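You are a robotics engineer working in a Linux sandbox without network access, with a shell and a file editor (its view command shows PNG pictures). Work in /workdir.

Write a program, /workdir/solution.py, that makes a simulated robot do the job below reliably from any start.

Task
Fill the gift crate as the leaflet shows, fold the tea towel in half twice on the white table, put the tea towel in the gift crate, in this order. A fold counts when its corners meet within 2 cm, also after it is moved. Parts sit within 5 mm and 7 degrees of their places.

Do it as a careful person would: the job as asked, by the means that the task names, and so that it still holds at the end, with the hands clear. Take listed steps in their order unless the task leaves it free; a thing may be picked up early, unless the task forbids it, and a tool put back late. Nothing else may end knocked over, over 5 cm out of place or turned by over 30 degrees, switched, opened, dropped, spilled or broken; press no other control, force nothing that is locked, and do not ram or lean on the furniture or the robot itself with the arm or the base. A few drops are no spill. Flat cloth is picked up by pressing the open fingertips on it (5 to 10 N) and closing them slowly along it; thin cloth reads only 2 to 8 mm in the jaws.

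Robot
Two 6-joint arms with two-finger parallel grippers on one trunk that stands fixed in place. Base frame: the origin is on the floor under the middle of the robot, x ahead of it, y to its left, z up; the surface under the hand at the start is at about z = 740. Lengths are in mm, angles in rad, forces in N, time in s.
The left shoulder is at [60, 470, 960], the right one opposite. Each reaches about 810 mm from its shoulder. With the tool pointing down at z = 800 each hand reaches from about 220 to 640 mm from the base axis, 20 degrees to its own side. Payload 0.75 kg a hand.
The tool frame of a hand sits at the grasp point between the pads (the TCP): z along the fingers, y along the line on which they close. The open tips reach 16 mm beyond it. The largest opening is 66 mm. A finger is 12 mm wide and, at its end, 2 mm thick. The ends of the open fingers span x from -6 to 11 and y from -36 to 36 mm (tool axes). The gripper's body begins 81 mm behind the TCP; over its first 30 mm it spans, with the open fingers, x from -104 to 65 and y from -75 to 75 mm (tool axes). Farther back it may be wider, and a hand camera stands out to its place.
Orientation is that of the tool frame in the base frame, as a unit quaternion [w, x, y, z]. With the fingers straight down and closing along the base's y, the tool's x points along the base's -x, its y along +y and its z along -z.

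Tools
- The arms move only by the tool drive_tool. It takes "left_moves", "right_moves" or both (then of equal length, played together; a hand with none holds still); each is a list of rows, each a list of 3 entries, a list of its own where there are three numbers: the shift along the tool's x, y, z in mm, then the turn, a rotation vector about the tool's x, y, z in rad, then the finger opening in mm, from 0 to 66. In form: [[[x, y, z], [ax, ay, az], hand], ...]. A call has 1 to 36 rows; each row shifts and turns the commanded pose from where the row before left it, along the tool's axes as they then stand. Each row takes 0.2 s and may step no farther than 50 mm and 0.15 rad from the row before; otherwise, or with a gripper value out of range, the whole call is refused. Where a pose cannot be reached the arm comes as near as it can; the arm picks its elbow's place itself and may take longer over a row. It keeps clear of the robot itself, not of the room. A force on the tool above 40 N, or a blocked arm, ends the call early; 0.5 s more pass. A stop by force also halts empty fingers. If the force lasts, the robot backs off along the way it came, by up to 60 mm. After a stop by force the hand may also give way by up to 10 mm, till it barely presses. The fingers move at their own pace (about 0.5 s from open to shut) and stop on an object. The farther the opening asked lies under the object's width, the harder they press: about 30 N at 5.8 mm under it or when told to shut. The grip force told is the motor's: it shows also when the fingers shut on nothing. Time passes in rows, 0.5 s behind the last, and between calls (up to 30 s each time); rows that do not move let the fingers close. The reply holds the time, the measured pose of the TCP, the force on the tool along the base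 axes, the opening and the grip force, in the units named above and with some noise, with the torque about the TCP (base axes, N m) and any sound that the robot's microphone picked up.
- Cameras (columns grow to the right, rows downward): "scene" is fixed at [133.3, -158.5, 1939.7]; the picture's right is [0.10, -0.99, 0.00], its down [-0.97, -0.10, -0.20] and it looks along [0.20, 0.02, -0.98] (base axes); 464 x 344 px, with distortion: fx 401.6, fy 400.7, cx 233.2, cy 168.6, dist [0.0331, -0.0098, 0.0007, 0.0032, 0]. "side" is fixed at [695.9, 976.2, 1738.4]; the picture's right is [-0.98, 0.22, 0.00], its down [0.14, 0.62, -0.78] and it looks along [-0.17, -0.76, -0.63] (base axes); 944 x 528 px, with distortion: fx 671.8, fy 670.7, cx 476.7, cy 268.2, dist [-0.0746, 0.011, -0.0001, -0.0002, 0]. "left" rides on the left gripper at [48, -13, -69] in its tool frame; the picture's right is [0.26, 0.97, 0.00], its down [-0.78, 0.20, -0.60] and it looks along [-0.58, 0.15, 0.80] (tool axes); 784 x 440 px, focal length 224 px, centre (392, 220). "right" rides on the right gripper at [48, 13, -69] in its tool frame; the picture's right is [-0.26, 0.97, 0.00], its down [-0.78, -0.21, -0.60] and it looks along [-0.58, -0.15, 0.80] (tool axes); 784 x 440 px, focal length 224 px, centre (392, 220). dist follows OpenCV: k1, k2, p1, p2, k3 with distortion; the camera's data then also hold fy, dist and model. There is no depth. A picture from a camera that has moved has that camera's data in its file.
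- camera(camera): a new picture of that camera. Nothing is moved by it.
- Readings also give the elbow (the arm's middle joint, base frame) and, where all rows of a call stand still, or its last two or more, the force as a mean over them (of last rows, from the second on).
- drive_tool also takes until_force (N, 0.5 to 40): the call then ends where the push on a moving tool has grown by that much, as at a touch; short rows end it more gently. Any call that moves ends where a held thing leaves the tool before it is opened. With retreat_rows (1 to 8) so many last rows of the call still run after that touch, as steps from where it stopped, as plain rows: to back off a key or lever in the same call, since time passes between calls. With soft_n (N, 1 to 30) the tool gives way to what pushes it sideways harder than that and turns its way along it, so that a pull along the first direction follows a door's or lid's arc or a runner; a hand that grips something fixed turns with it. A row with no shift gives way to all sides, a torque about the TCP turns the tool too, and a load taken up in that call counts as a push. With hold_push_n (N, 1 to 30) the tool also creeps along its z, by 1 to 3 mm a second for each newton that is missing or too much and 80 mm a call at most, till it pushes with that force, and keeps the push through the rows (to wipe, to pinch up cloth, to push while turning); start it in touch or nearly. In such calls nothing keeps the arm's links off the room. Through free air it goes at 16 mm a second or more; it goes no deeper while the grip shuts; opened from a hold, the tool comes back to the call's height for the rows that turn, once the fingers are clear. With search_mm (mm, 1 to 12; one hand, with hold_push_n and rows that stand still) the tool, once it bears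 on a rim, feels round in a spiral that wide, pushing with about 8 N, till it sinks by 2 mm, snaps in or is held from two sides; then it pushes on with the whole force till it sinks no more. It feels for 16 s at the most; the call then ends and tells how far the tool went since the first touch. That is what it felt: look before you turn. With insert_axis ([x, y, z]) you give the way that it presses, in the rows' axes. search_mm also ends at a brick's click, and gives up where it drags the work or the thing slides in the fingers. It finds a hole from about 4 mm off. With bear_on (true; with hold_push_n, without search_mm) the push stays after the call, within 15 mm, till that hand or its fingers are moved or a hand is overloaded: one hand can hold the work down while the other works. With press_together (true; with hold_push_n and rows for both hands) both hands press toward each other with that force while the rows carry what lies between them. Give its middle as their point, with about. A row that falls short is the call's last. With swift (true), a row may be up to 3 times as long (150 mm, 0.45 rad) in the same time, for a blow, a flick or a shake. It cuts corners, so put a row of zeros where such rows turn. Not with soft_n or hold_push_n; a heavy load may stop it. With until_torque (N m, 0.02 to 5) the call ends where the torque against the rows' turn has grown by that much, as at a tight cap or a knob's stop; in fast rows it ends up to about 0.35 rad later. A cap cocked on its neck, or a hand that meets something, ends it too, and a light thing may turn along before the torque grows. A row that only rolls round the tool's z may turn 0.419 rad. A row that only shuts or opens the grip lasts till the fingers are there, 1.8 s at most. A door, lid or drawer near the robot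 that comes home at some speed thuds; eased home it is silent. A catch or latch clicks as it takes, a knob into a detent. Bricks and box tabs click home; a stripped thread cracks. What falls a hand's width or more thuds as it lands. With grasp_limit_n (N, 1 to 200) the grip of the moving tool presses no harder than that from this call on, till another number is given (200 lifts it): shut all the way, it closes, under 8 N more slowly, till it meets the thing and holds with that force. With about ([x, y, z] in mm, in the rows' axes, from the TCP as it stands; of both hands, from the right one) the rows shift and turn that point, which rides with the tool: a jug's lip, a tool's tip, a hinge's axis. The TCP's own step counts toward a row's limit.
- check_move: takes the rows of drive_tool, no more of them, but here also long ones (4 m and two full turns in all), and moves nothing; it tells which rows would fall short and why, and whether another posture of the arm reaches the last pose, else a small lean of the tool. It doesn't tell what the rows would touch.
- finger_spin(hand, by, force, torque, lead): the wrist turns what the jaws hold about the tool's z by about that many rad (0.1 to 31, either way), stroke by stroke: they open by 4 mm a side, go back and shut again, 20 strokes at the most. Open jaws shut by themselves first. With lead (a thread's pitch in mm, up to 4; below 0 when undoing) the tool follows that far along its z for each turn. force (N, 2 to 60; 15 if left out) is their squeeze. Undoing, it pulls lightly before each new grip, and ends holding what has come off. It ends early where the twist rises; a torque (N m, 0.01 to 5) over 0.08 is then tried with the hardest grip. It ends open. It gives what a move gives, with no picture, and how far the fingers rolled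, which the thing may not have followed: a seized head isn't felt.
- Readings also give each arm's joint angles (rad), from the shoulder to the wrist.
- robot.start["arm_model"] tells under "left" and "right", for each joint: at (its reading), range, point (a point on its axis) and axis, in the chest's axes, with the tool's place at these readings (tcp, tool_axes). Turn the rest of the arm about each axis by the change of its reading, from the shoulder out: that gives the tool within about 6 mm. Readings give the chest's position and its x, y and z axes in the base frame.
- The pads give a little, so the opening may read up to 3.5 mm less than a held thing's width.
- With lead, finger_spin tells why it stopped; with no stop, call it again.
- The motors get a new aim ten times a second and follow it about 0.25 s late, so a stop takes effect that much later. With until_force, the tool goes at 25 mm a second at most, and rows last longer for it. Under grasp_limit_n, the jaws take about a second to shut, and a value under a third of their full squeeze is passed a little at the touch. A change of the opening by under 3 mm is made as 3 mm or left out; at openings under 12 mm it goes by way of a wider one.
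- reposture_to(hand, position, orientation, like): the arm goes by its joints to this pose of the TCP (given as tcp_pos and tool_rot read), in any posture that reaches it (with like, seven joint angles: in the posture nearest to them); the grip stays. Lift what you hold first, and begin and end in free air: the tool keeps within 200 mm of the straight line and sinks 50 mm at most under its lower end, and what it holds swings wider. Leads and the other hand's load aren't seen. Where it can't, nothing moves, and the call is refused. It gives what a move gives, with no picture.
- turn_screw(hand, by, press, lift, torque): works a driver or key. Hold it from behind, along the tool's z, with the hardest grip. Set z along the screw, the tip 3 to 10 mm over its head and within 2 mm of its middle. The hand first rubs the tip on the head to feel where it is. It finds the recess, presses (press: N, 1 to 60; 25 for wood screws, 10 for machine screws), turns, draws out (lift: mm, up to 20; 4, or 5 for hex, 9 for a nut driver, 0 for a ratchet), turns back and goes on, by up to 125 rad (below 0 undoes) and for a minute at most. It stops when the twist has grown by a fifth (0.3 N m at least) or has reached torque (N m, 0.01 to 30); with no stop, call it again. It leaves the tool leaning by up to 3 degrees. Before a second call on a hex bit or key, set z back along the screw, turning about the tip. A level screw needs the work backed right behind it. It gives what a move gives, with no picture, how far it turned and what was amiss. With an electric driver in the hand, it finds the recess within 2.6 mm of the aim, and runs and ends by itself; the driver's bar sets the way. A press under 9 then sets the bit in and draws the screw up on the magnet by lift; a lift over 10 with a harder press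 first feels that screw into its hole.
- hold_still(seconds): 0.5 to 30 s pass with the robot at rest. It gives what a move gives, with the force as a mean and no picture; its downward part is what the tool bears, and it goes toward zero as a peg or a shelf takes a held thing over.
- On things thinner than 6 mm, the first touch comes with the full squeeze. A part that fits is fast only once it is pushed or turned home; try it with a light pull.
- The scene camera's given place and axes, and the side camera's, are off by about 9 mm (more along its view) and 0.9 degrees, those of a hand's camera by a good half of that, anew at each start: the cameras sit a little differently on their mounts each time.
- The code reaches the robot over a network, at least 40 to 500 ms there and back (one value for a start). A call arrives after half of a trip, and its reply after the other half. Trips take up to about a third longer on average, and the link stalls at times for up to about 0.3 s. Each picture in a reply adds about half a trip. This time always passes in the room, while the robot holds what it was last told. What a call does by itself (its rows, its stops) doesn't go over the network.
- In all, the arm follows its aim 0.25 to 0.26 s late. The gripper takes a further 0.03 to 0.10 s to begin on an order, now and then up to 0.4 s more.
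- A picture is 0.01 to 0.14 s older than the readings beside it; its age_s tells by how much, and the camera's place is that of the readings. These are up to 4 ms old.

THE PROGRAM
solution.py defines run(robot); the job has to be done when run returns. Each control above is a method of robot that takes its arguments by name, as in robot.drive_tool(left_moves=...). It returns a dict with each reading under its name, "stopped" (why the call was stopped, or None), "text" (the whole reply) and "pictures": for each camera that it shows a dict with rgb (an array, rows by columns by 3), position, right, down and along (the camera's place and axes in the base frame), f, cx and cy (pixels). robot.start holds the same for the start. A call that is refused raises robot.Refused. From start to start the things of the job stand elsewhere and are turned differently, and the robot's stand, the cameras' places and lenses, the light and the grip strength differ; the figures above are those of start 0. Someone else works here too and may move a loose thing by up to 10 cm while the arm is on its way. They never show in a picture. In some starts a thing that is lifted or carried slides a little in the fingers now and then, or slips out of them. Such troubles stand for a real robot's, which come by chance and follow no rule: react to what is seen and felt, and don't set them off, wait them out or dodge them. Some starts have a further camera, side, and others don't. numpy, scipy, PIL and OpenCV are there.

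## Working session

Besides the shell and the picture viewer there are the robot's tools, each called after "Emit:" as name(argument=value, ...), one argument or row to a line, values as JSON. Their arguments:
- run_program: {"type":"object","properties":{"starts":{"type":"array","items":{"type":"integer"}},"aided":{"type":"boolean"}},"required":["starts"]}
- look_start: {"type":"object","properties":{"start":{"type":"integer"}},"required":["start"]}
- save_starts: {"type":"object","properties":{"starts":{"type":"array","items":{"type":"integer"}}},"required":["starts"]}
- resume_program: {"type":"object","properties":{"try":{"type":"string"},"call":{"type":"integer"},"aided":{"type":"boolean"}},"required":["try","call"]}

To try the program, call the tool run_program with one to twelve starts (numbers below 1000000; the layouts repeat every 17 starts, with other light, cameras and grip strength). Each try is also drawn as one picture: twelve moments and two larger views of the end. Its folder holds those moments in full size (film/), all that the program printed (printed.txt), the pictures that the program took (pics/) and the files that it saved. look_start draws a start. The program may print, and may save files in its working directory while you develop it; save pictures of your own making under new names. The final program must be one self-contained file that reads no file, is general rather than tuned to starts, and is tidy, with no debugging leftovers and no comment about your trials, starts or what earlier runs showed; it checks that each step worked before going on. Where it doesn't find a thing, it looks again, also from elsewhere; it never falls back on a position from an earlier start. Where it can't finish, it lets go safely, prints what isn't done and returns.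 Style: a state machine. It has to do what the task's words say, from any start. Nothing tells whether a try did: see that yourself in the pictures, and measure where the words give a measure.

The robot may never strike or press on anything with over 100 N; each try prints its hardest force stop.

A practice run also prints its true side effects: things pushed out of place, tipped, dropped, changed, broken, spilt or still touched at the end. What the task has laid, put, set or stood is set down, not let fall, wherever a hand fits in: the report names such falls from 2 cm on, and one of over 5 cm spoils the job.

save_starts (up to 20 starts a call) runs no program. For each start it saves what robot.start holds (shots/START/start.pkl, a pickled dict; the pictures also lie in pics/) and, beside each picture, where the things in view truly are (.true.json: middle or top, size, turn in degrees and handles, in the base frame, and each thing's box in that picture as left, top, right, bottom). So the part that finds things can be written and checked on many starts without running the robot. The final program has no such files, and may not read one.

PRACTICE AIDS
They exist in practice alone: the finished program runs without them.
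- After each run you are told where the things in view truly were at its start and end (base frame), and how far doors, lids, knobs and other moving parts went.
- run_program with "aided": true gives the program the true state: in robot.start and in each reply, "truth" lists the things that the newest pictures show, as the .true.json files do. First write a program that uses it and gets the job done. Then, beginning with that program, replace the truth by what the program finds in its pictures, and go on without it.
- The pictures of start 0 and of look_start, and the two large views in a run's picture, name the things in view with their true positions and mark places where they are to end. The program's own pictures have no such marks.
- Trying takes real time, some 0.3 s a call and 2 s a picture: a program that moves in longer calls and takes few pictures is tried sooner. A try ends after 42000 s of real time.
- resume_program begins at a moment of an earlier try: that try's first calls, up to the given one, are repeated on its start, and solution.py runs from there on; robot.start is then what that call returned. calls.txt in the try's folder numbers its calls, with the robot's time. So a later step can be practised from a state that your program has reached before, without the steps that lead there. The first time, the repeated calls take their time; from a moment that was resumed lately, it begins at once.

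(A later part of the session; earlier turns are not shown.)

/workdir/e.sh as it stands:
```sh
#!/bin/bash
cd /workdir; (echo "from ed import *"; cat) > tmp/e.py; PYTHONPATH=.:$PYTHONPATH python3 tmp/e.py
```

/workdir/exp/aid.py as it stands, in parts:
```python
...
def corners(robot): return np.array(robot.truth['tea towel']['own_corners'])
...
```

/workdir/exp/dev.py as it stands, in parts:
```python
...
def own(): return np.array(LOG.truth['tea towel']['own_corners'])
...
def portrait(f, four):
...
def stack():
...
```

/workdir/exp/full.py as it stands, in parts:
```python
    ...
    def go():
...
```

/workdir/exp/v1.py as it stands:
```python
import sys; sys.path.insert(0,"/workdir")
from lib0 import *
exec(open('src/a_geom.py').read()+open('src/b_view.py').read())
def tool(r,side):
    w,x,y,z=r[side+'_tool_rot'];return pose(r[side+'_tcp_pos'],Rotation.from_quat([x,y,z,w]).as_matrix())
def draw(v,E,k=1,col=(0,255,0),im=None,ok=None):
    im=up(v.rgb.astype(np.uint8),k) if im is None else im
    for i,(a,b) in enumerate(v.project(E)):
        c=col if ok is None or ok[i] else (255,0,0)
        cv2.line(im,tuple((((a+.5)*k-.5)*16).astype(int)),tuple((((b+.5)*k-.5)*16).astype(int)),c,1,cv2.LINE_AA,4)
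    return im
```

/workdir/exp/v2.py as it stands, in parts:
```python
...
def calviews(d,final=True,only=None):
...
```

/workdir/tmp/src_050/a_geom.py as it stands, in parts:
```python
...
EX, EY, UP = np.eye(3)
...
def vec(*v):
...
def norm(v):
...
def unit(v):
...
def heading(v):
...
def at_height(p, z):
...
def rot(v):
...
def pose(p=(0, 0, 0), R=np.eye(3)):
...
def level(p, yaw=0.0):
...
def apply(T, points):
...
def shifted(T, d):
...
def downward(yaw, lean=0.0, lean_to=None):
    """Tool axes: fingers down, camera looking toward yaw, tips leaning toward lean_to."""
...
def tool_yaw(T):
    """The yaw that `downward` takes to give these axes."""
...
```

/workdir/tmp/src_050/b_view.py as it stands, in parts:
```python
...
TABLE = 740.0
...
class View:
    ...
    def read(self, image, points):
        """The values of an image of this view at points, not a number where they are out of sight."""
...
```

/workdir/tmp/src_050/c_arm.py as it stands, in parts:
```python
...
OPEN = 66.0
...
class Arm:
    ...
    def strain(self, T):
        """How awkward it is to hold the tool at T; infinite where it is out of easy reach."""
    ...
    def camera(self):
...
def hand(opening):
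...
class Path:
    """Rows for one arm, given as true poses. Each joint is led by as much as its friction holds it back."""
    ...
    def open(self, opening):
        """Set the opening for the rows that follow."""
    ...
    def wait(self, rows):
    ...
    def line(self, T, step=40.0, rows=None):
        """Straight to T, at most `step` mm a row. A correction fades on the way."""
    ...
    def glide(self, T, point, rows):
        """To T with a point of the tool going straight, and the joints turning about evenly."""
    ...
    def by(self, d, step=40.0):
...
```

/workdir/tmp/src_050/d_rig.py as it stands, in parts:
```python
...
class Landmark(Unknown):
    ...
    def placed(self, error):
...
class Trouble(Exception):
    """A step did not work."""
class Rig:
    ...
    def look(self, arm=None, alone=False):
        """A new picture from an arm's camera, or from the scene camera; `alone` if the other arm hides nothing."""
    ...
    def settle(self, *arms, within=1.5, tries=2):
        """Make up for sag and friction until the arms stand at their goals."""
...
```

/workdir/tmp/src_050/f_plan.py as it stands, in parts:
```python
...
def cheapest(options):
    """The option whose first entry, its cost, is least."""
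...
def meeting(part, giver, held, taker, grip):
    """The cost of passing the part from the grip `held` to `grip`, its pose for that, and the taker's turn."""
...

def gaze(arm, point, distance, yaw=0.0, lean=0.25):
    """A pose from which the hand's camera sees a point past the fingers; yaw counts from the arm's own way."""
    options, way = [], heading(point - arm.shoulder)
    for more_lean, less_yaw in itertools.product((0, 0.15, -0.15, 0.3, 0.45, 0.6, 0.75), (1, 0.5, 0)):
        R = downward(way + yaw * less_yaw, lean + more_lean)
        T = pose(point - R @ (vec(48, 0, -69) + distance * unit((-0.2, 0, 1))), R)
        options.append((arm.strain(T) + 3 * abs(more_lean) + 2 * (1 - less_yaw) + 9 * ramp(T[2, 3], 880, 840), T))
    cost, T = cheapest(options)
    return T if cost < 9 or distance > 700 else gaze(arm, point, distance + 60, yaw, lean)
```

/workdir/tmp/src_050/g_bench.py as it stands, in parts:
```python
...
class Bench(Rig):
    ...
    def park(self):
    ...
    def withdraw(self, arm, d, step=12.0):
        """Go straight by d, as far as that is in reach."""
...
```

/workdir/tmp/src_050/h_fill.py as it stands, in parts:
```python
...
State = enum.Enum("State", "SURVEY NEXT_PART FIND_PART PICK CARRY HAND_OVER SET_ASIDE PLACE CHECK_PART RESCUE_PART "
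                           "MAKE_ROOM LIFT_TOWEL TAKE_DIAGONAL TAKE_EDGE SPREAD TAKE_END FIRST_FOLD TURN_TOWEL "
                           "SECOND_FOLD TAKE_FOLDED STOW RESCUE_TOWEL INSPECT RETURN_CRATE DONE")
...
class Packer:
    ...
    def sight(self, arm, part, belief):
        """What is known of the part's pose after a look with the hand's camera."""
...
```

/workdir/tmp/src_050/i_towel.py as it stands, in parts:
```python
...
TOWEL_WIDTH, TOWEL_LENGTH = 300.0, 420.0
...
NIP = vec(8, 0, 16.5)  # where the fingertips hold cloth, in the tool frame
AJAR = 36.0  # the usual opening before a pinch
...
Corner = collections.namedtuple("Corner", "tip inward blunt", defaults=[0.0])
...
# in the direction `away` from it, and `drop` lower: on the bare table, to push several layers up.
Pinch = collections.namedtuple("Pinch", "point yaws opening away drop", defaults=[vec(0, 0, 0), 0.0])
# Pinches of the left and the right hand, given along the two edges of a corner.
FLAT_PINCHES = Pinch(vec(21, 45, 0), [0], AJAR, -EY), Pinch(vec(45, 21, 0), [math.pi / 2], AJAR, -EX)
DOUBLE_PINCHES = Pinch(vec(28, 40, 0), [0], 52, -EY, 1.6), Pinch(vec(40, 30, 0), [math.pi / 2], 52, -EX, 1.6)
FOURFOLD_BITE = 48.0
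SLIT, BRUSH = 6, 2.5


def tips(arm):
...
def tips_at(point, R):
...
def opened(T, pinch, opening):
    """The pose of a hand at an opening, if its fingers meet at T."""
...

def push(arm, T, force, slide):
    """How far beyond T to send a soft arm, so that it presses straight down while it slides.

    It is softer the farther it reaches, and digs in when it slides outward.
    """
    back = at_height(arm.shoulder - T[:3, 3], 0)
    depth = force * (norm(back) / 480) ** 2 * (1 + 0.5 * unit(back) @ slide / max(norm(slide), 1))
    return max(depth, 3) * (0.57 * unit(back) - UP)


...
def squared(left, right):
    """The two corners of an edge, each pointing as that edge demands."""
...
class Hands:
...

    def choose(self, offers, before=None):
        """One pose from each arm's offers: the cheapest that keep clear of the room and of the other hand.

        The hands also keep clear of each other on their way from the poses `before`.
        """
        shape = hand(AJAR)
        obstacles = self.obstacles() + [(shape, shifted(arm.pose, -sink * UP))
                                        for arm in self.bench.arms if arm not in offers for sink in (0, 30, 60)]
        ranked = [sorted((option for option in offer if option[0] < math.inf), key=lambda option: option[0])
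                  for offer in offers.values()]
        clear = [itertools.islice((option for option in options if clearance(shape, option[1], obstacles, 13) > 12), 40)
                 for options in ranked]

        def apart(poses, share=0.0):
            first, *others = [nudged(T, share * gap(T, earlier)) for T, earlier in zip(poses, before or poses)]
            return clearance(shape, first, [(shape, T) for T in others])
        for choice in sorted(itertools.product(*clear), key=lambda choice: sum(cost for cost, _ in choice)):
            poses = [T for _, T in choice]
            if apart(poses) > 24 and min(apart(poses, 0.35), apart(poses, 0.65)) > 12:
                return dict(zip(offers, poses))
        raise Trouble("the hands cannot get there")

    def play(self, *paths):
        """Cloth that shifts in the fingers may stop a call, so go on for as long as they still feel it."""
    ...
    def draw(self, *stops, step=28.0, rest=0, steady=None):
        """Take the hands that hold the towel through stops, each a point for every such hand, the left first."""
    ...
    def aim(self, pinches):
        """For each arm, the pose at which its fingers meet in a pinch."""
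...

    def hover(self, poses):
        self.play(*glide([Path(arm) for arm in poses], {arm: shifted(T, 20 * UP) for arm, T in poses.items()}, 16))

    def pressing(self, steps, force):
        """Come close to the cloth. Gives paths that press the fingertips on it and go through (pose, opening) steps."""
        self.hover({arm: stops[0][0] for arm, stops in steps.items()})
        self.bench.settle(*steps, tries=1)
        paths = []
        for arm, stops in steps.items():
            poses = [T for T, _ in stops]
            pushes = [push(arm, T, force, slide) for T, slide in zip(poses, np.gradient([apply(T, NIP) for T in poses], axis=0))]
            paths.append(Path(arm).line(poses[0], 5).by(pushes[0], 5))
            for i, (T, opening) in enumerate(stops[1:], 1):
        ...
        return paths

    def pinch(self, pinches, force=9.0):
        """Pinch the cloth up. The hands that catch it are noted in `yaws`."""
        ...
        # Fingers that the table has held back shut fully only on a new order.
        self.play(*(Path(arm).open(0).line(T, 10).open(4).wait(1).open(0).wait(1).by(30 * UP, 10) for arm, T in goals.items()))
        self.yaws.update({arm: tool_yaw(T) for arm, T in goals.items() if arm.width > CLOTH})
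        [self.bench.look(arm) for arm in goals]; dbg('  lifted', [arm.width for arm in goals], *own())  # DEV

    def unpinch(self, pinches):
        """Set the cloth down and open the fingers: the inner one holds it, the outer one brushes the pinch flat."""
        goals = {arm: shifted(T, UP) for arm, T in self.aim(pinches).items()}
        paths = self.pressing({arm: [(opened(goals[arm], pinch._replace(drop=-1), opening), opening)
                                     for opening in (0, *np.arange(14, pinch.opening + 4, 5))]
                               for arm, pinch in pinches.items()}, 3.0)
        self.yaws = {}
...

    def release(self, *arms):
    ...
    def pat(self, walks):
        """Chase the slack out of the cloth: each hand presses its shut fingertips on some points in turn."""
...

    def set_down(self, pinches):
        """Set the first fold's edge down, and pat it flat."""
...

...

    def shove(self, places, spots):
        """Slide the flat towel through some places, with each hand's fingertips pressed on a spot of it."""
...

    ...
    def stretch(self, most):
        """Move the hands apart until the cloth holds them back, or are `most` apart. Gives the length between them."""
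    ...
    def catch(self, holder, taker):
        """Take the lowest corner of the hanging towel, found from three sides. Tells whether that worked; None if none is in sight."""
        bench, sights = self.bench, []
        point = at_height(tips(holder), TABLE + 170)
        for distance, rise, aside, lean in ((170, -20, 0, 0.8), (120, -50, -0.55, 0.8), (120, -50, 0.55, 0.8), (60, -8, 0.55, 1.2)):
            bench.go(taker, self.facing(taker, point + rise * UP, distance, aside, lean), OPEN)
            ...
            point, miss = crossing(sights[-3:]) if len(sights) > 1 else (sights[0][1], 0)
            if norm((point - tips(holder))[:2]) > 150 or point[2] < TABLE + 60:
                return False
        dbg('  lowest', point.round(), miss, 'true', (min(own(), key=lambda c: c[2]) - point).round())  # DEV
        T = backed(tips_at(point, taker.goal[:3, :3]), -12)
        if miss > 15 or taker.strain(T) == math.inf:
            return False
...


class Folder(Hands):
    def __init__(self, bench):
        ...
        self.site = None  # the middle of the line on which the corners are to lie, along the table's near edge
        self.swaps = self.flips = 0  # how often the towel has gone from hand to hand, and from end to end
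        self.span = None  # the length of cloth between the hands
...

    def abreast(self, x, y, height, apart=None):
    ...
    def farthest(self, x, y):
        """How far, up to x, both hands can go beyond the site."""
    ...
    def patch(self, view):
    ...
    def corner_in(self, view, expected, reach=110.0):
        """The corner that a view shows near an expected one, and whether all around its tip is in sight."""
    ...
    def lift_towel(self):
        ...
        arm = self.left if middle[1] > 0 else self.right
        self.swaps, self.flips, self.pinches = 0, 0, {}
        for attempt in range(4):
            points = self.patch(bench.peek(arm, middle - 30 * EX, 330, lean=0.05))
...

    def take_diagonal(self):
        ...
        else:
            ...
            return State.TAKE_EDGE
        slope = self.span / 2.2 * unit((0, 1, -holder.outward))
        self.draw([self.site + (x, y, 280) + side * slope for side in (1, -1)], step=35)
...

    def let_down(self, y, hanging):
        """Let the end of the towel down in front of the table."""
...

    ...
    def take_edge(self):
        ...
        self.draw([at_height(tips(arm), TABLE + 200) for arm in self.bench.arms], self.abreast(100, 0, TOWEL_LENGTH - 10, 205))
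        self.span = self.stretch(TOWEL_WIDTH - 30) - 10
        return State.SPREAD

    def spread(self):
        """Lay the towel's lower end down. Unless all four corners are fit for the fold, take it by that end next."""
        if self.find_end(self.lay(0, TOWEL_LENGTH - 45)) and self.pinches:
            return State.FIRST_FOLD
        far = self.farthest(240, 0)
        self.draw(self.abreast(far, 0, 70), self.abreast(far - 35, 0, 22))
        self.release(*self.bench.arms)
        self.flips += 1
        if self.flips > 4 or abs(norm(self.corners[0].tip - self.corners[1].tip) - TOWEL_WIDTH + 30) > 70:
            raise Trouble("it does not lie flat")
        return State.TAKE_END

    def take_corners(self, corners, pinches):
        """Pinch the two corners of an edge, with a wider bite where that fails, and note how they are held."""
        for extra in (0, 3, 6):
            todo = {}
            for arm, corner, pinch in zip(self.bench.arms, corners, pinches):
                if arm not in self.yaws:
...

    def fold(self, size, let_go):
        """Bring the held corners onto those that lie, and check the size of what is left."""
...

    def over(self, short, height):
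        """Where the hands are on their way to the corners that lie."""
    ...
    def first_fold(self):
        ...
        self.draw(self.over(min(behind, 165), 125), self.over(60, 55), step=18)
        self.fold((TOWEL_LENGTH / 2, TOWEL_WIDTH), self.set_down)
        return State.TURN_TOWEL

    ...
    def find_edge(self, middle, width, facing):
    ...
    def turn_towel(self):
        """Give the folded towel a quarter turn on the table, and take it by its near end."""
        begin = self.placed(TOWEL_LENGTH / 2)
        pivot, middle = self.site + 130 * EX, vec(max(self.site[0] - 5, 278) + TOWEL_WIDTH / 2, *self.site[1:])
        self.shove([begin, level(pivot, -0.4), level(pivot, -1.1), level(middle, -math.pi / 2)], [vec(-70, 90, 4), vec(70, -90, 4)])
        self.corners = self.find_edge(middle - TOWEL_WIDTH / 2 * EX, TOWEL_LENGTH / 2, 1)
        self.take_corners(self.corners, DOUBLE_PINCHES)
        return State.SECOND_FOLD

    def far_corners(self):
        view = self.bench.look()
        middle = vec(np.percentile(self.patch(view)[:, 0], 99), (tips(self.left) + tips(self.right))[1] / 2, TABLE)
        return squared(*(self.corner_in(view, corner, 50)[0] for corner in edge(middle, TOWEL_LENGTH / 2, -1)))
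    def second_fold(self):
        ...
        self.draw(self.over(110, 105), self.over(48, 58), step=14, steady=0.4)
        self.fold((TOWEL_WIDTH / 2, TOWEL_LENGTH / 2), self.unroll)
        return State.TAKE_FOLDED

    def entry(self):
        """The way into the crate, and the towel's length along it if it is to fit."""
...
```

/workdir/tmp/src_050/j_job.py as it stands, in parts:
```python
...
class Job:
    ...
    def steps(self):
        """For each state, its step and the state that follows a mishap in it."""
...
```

```bash
cd /workdir && cp -r src tmp/src_050b && ./e.sh <<'E'
sub('f_plan','''def gaze(arm, point''','''def overhead(arm, point, height):
    """A pose from which the hand's camera looks straight down on a point, with the fingers out of the way."""
    options, way = [], heading(point - arm.shoulder)
    for yaw, lean in itertools.product(np.arange(-6, 7) * 0.4, np.arange(-0.3, 0.8, 0.1)):
        R = downward(way + yaw, lean, way)
        T = pose(point + height * UP - R @ arm.camera[:3, 3], R)
        options.append((arm.strain(T) + 30 * (R[2, 0] - 0.24) ** 2 + 3 * R[2, 1] ** 2, T))
    cost, T = cheapest(options)
    return T if cost < 9 else gaze(arm, point, height)


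def gaze(arm, point''')
sub('i_towel','SLIT, BRUSH = 6, 2.5\n','')
sub('i_towel','''def push(arm, T, force''','''def slanted(T, away):
    """The pose from which a corner that dangles from the fingers comes down on T pointing `away`."""
    return tips_at(apply(T, NIP) + 7 * away + 8 * UP, rot(0.5 * np.cross(away, UP)) @ T[:3, :3])


def push(arm, T, force''')
sub('i_towel','''    def choose(self, offers, before=None):''','''    def choose(self, offers, before=None, opening=AJAR):''')
sub('i_towel','shape = hand(AJAR)','shape = hand(opening)')
cut('i_towel','    def hover(self, poses):','        self.bench.settle(*steps, tries=1)','''    def hover(self, poses, height=20.0, step=16.0):
        self.play(*glide([Path(arm) for arm in poses], {arm: shifted(T, height * UP) for arm, T in poses.items()}, step))

    def pressing(self, steps, force, approaches=None):
        """Come close to the cloth. Gives paths that press the fingertips on it and go through (pose, opening) steps."""
        self.hover({arm: stops[0][0] for arm, stops in steps.items()} | (approaches or {}))
''')
cut('i_towel',"        self.play(*(Path(arm).open(0).line(T, 10).open(4)","        self.yaws.update({arm: tool_yaw(T)",'''        self.play(*(Path(arm).open(0).line(T, 10).open(4).wait(1).open(0).wait(1) for arm, T in goals.items()))
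        for roll in (0.3, -0.3, 0.45):  # a crease that stands across the jaws props them open until it is tipped over
            propped = {arm: T for arm, T in goals.items() if arm.width > pinches[arm].thickest}
            if propped: [self.bench.look(arm) for arm in propped]; dbg('  propped', roll, [arm.width for arm in goals])  # DEV
            self.play(*(Path(arm).open(arm.width + 10).wait(1).line(tips_at(apply(T, NIP) + UP, T[:3, :3] @ rot(roll * EX)), 20)
                        .open(0).wait(1).line(T, 20) for arm, T in propped.items()))
        self.play(*(Path(arm).by(30 * UP, 10) for arm in goals))
''')
sub('i_towel','''"point yaws opening away drop", defaults=[vec(0, 0, 0), 0.0])''','''"point yaws opening away drop thickest", defaults=[vec(0, 0, 0), 0.0, OPEN])''')
sub('i_towel','52, -EY, 1.6), Pinch(vec(40, 30, 0), [math.pi / 2], 52, -EX, 1.6)','52, -EY, 1.6, 5.5), Pinch(vec(40, 30, 0), [math.pi / 2], 52, -EX, 1.6, 6.5)')
sub('i_towel','''    def unpinch(self, pinches):''','''    def unpinch(self, pinches, dangling=False):''')
sub('i_towel','''        paths = self.pressing({arm: [(opened(goals[arm], pinch._replace(drop=-1)''','''        approaches = {arm: slanted(T, pinches[arm].away) for arm, T in goals.items() if dangling}
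        paths = self.pressing({arm: [(opened(goals[arm], pinch._replace(drop=-1)''')
sub('i_towel','for arm, pinch in pinches.items()}, 3.0)','for arm, pinch in pinches.items()}, 3.0,\n                              {arm: T for arm, T in approaches.items() if arm.strain(shifted(T, 20 * UP)) < math.inf})')
cut('i_towel','    def set_down(self, pinches):','    def shove(self','')
sub('i_towel','''        for distance, rise, aside, lean in ((170, -20, 0, 0.8), (120''','''        for distance, rise, aside, lean in ((170, -20, 0, 0.8), (120''')
sub('i_towel','''            if norm((point - tips(holder))[:2]) > 150 or point[2] < TABLE + 60:
                return False
''','''            if norm((point - tips(holder))[:2]) > 150 or point[2] < TABLE + 60:
                return False
            if len(sights) == 1 and point[2] > TABLE + 260:
                return None
''')
sub('i_towel','Tells whether that worked; None if none is in sight.','Tells whether that worked; None if it is too high.')
sub('i_towel','''        self.span = self.stretch(TOWEL_WIDTH - 30) - 10
        return State.SPREAD
''','''        self.span = self.stretch(TOWEL_WIDTH - 30) - 10
        return State.SPREAD if self.span > TOWEL_WIDTH - 85 else self.hang_again()

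    def hang_again(self):
        """The towel is twisted or held by a long edge: let it hang from the left hand's corner alone."""
        self.hangs += 1
        if self.hangs > 3:
            raise Trouble("it does not lie flat")
        self.draw(self.abreast(80, 0, TOWEL_LENGTH - 20), step=35)
        self.swaps, self.flips, self.pinches = 0, 0, {}
        return self.pass_to(self.left, 80, 0, 330)

    def pass_to(self, keeper, x, y, height):
        """Raise the hand that keeps the towel, and let the other one go."""
        other, slope = self.bench.other(keeper), self.span / 2.2 * unit((0, 1, keeper.outward))
        self.draw([self.site + (x, y, height) + side * slope for side in (1, -1)], step=35)
        self.release(other)
        self.bench.withdraw(other, vec(0, 120 * other.outward, 40), 40)
        return State.TAKE_DIAGONAL
''')
cut('i_towel','        slope = self.span / 2.2 * unit((0, 1, -holder.outward))','    def let_down(','''        return self.pass_to(taker, x, y, 280)

''')
sub('i_towel','''        far = self.farthest(240, 0)
''','''        left, right = (corner.tip for corner in self.corners)
        self.flips += 1
        if self.flips > 3 or abs(norm(left - right) - TOWEL_WIDTH + 30) > 70 or (left + right)[0] / 2 > self.site[0] + 120:
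            return self.hang_again()
        far = self.farthest(240, 0)
''')
cut('i_towel','''        self.flips += 1
        if self.flips > 4''','        return State.TAKE_END','')
sub('i_towel','self.swaps = self.flips = 0  # how often the towel has gone from hand to hand, and from end to end','self.swaps = self.flips = self.hangs = 0  # how often it has changed hands, changed ends and been hung up again')
sub('i_towel','''        self.swaps, self.flips, self.pinches = 0, 0, {}
        for attempt''','''        self.swaps, self.flips, self.hangs, self.pinches = 0, 0, 0, {}
        for attempt''')
cut('i_towel','    def fold(self, size, let_go):','    def over(self','''    def follow_corners(self):
        """Look with both hands at the corners that lie under them. Gives how far the left one has moved."""
        before = self.corners
        seen = [self.corner_in(self.bench.look(arm), corner, 22) for arm, corner in zip(self.bench.arms, before)]
        self.corners = squared(*(close if clear else rough for (close, clear), rough in zip(seen, before)))
        return self.corners[0].tip - before[0].tip

    def check_fold(self, size):
        bench = self.bench
        bench.park()
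        sides = sorted(cv2.minAreaRect(self.patch(bench.look())[:, :2].astype(np.float32))[1])
        dbg('FOLDED', np.round(sides), *own(), stack()); portrait(self, size[0] < 200)  # DEV
        if abs(np.subtract(sides, size) - 5).max() > 28:
            raise Trouble("the fold is not even")

''')
sub('i_towel','''        self.fold((TOWEL_LENGTH / 2, TOWEL_WIDTH), self.set_down)
''','''        self.hover(self.aim(self.meeting(self.corners, 18)), 32)
        self.follow_corners()
        # The cloth gathers between the hands. Some of that is of use on the right, where the second fold evens it out.
        left, right = self.corners
        pinches = self.meeting([left._replace(tip=left.tip + 9 * unit(left.tip - right.tip)), right], -2)
        self.unpinch(pinches, dangling=True)
        dbg('F1 unpinched', stack())  # DEV
        self.pat({arm: [pinch.point + along * pinch.away for along in (5, 15, 25, 35)] for arm, pinch in pinches.items()})
        self.check_fold((TOWEL_LENGTH / 2, TOWEL_WIDTH))
''')
cut('i_towel',"        begin = self.placed(TOWEL_LENGTH / 2)","        self.take_corners(self.corners, DOUBLE",'''        pivot, middle = self.site + 130 * EX, vec(max(self.site[0] - 5, 278) + TOWEL_WIDTH / 2, *self.site[1:])
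        places = [self.placed(TOWEL_LENGTH / 2), level(pivot, -0.4), level(pivot, -1.1)]
        for _ in range(3):
            self.shove([*places, level(middle, -1.5)], [vec(-70, 90, 4), vec(70, -90, 4)])
            self.corners = self.find_edge(middle - TOWEL_WIDTH / 2 * EX, TOWEL_LENGTH / 2, 1)
            places = [self.placed(TOWEL_WIDTH) @ level((0, 0, 0), -math.pi / 2)]
            if min(corner.tip[0] for corner in self.corners) > 255 and abs(heading(places[0][:3, 1])) < 0.25:
                break
''')
cut('i_towel',"        self.fold((TOWEL_WIDTH / 2, TOWEL_LENGTH / 2), self.unroll)","    def entry(",'''        self.hover(self.aim(self.meeting(self.corners, 18)), 32)
        self.follow_corners()
        for _ in range(3):  # the lower half may slide ahead as the upper one comes down
            pinches = self.meeting(self.corners, -4)
            goals, ahead = self.aim(pinches), pinches[self.left].away
            self.hover(goals, 32)
            self.hover(goals, 6, 8)
            self.bench.settle(*goals, tries=1)
            slid = self.follow_corners() @ ahead
            dbg('F2 set', slid, *own(), stack())  # DEV
            if slid < 5:
                break
            self.hover(goals, 45)
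        else:
            self.hover(goals, 6, 8)
        self.unroll(ahead)
        self.check_fold((TOWEL_WIDTH / 2, TOWEL_LENGTH / 2))
        return State.TAKE_FOLDED

    def unroll(self, ahead):
        """Let go of an edge that is rolled up in the fingers, push the roll over, and pat it flat."""
        arms, self.yaws = self.bench.arms, {}
        self.play(*(Path(arm).open(30).by(13 * ahead, 7).by(24 * ahead + 14 * UP, 9).by(55 * UP, 20) for arm in arms))
        self.bench.look(self.left); dbg('F2 opened', stack())  # DEV
        for inward, walk in ((25, range(-75, -20, 10)), (12, range(-40, 0, 12))):
            self.pat({arm: [corner.tip + along * ahead + inward * corner.inward for along in walk] for arm, corner in zip(arms, self.corners)})

''')
E
cat > tmp/fc.py <<'E'
"corner_in on the set-down pictures"
exec(open('exp/v2.py').read())
import re
dbg=lambda *a:None;own=lambda:np.zeros((1,3))
class B:
    def things(s): return []
    towel_pixels=Bench.towel_pixels;towel_points=Bench.towel_points
F=Folder.__new__(Folder);F.bench=B()
for run in sorted(glob.glob('runs/%s*'%sys.argv[1])):
    d=run.split('/')[-1];txt=open(run+'/dbg.txt').read().split('\n');jobs=[];N=lambda l:int(re.match(r'\[(\d+)',l)[1])
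    for i,l in enumerate(txt):
        if 'F2 set' in l: jobs.append(([int(x) for x in [m for m in txt[:i] if 'F1 order' in m][-1].split()[-4:]],[N(m) for m in txt[:i] if 'corner left' in m][-1],N(l)-1))
    V=calviews(d,only=[n for j in jobs for n in j[1:]])
    for o,a,b in jobs:
        C=[np.array(V[n].truth['tea towel']['own_corners'])[o[:2]] for n in (a,b)]
        ca,cl=F.corner_in(V[a],Corner(at_height(C[0][0]+(3,-2,0),740),unit((-1,-1,0))),40);cb,cl2=F.corner_in(V[b],ca,22)
        print(d[-3:],b,cl,cl2,'seen',(cb.tip-ca.tip)[:2].round(),'true',(C[1]-C[0])[:,:2].round().tolist())
E
python3 tmp/fc.py 050
```

```text
Traceback (most recent call last):
  File "/workdir/tmp/fc.py", line 16, in <module>
    ca,cl=F.corner_in(V[a],Corner(at_height(C[0][0]+(3,-2,0),740),unit((-1,-1,0))),40);cb,cl2=F.corner_in(V[b],ca,22)
          ~~~~~~~~~~~^^^^^^^^^^^^^^^^^^^^^^^^^^^^^^^^^^^^^^^^^^^^^^^^^^^^^^^^^^^^^^^^^
  File "src/i_towel.py", line 391, in corner_in
    dbg('  corner', view.arm and view.arm.side, clear, found.tip[:2].round(), round(heading(found.inward) / DEG), round(found.blunt), 'true', (min(own(), key=lambda c: norm(c - found.tip)) - found.tip).round())  # DEV
                                 ^^^^^^^^^^^^^
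AttributeError: 'str' object has no attribute 'side'
```

```bash
cd /workdir; wc -l src/*; ls exp tmp | head -120
```

```text
   178 src/a_geom.py
   240 src/b_view.py
   216 src/c_arm.py
   210 src/d_rig.py
   247 src/e_models.py
   220 src/f_plan.py
   270 src/g_bench.py
   472 src/h_fill.py
   736 src/i_towel.py
   106 src/j_job.py
  2895 total
exp:
aid.py
cm.py
core0.py
crate0.py
dev.py
e1.py
e2.py
e3.py
e4.py
e5.py
e6.py
full.py
logger.py
nt.py
p1.py
p2.py
p3.py
q1.py
q2.py
q3.py
q4.py
q5.py
q6.py
q7.py
r1.py
res.py
res1.py
t1.py
t2.py
v1.py
v2.py

tmp:
a.png
b.png
c1.py
cal.pkl
cm.py
crop.py
d1.py
d2.py
dh.py
dim.py
dry.txt
e.py
f1.py
f1.txt
f2.py
f2.txt
f3.py
fake.py
fake3.py
fc.py
fing.pkl
fits.pkl
fits2.pkl
fs.sh
hang.py
i_towel_022.py
i_towel_023.py
i_towel_027.py
i_towel_038.py
i_towel_039.py
i_towel_046.py
i_towel_old.py
jr.py
lay.pkl
leaf.pkl
lg.py
ly.py
m1.py
m2.py
m3.py
o.txt
o1.txt
o2.txt
p1.py
pick.py
pl2.py
plan.py
plans.py
r16.py
sc.py
sh.py
smoke.py
sol_dry.py
src_044
src_048
src_049
src_050
src_050b
st.py
sz.py
t.py
t1.py
t2.py
th.py
tipv.py
top.py
tr.py
turn.py
tv.py
wf.py
```

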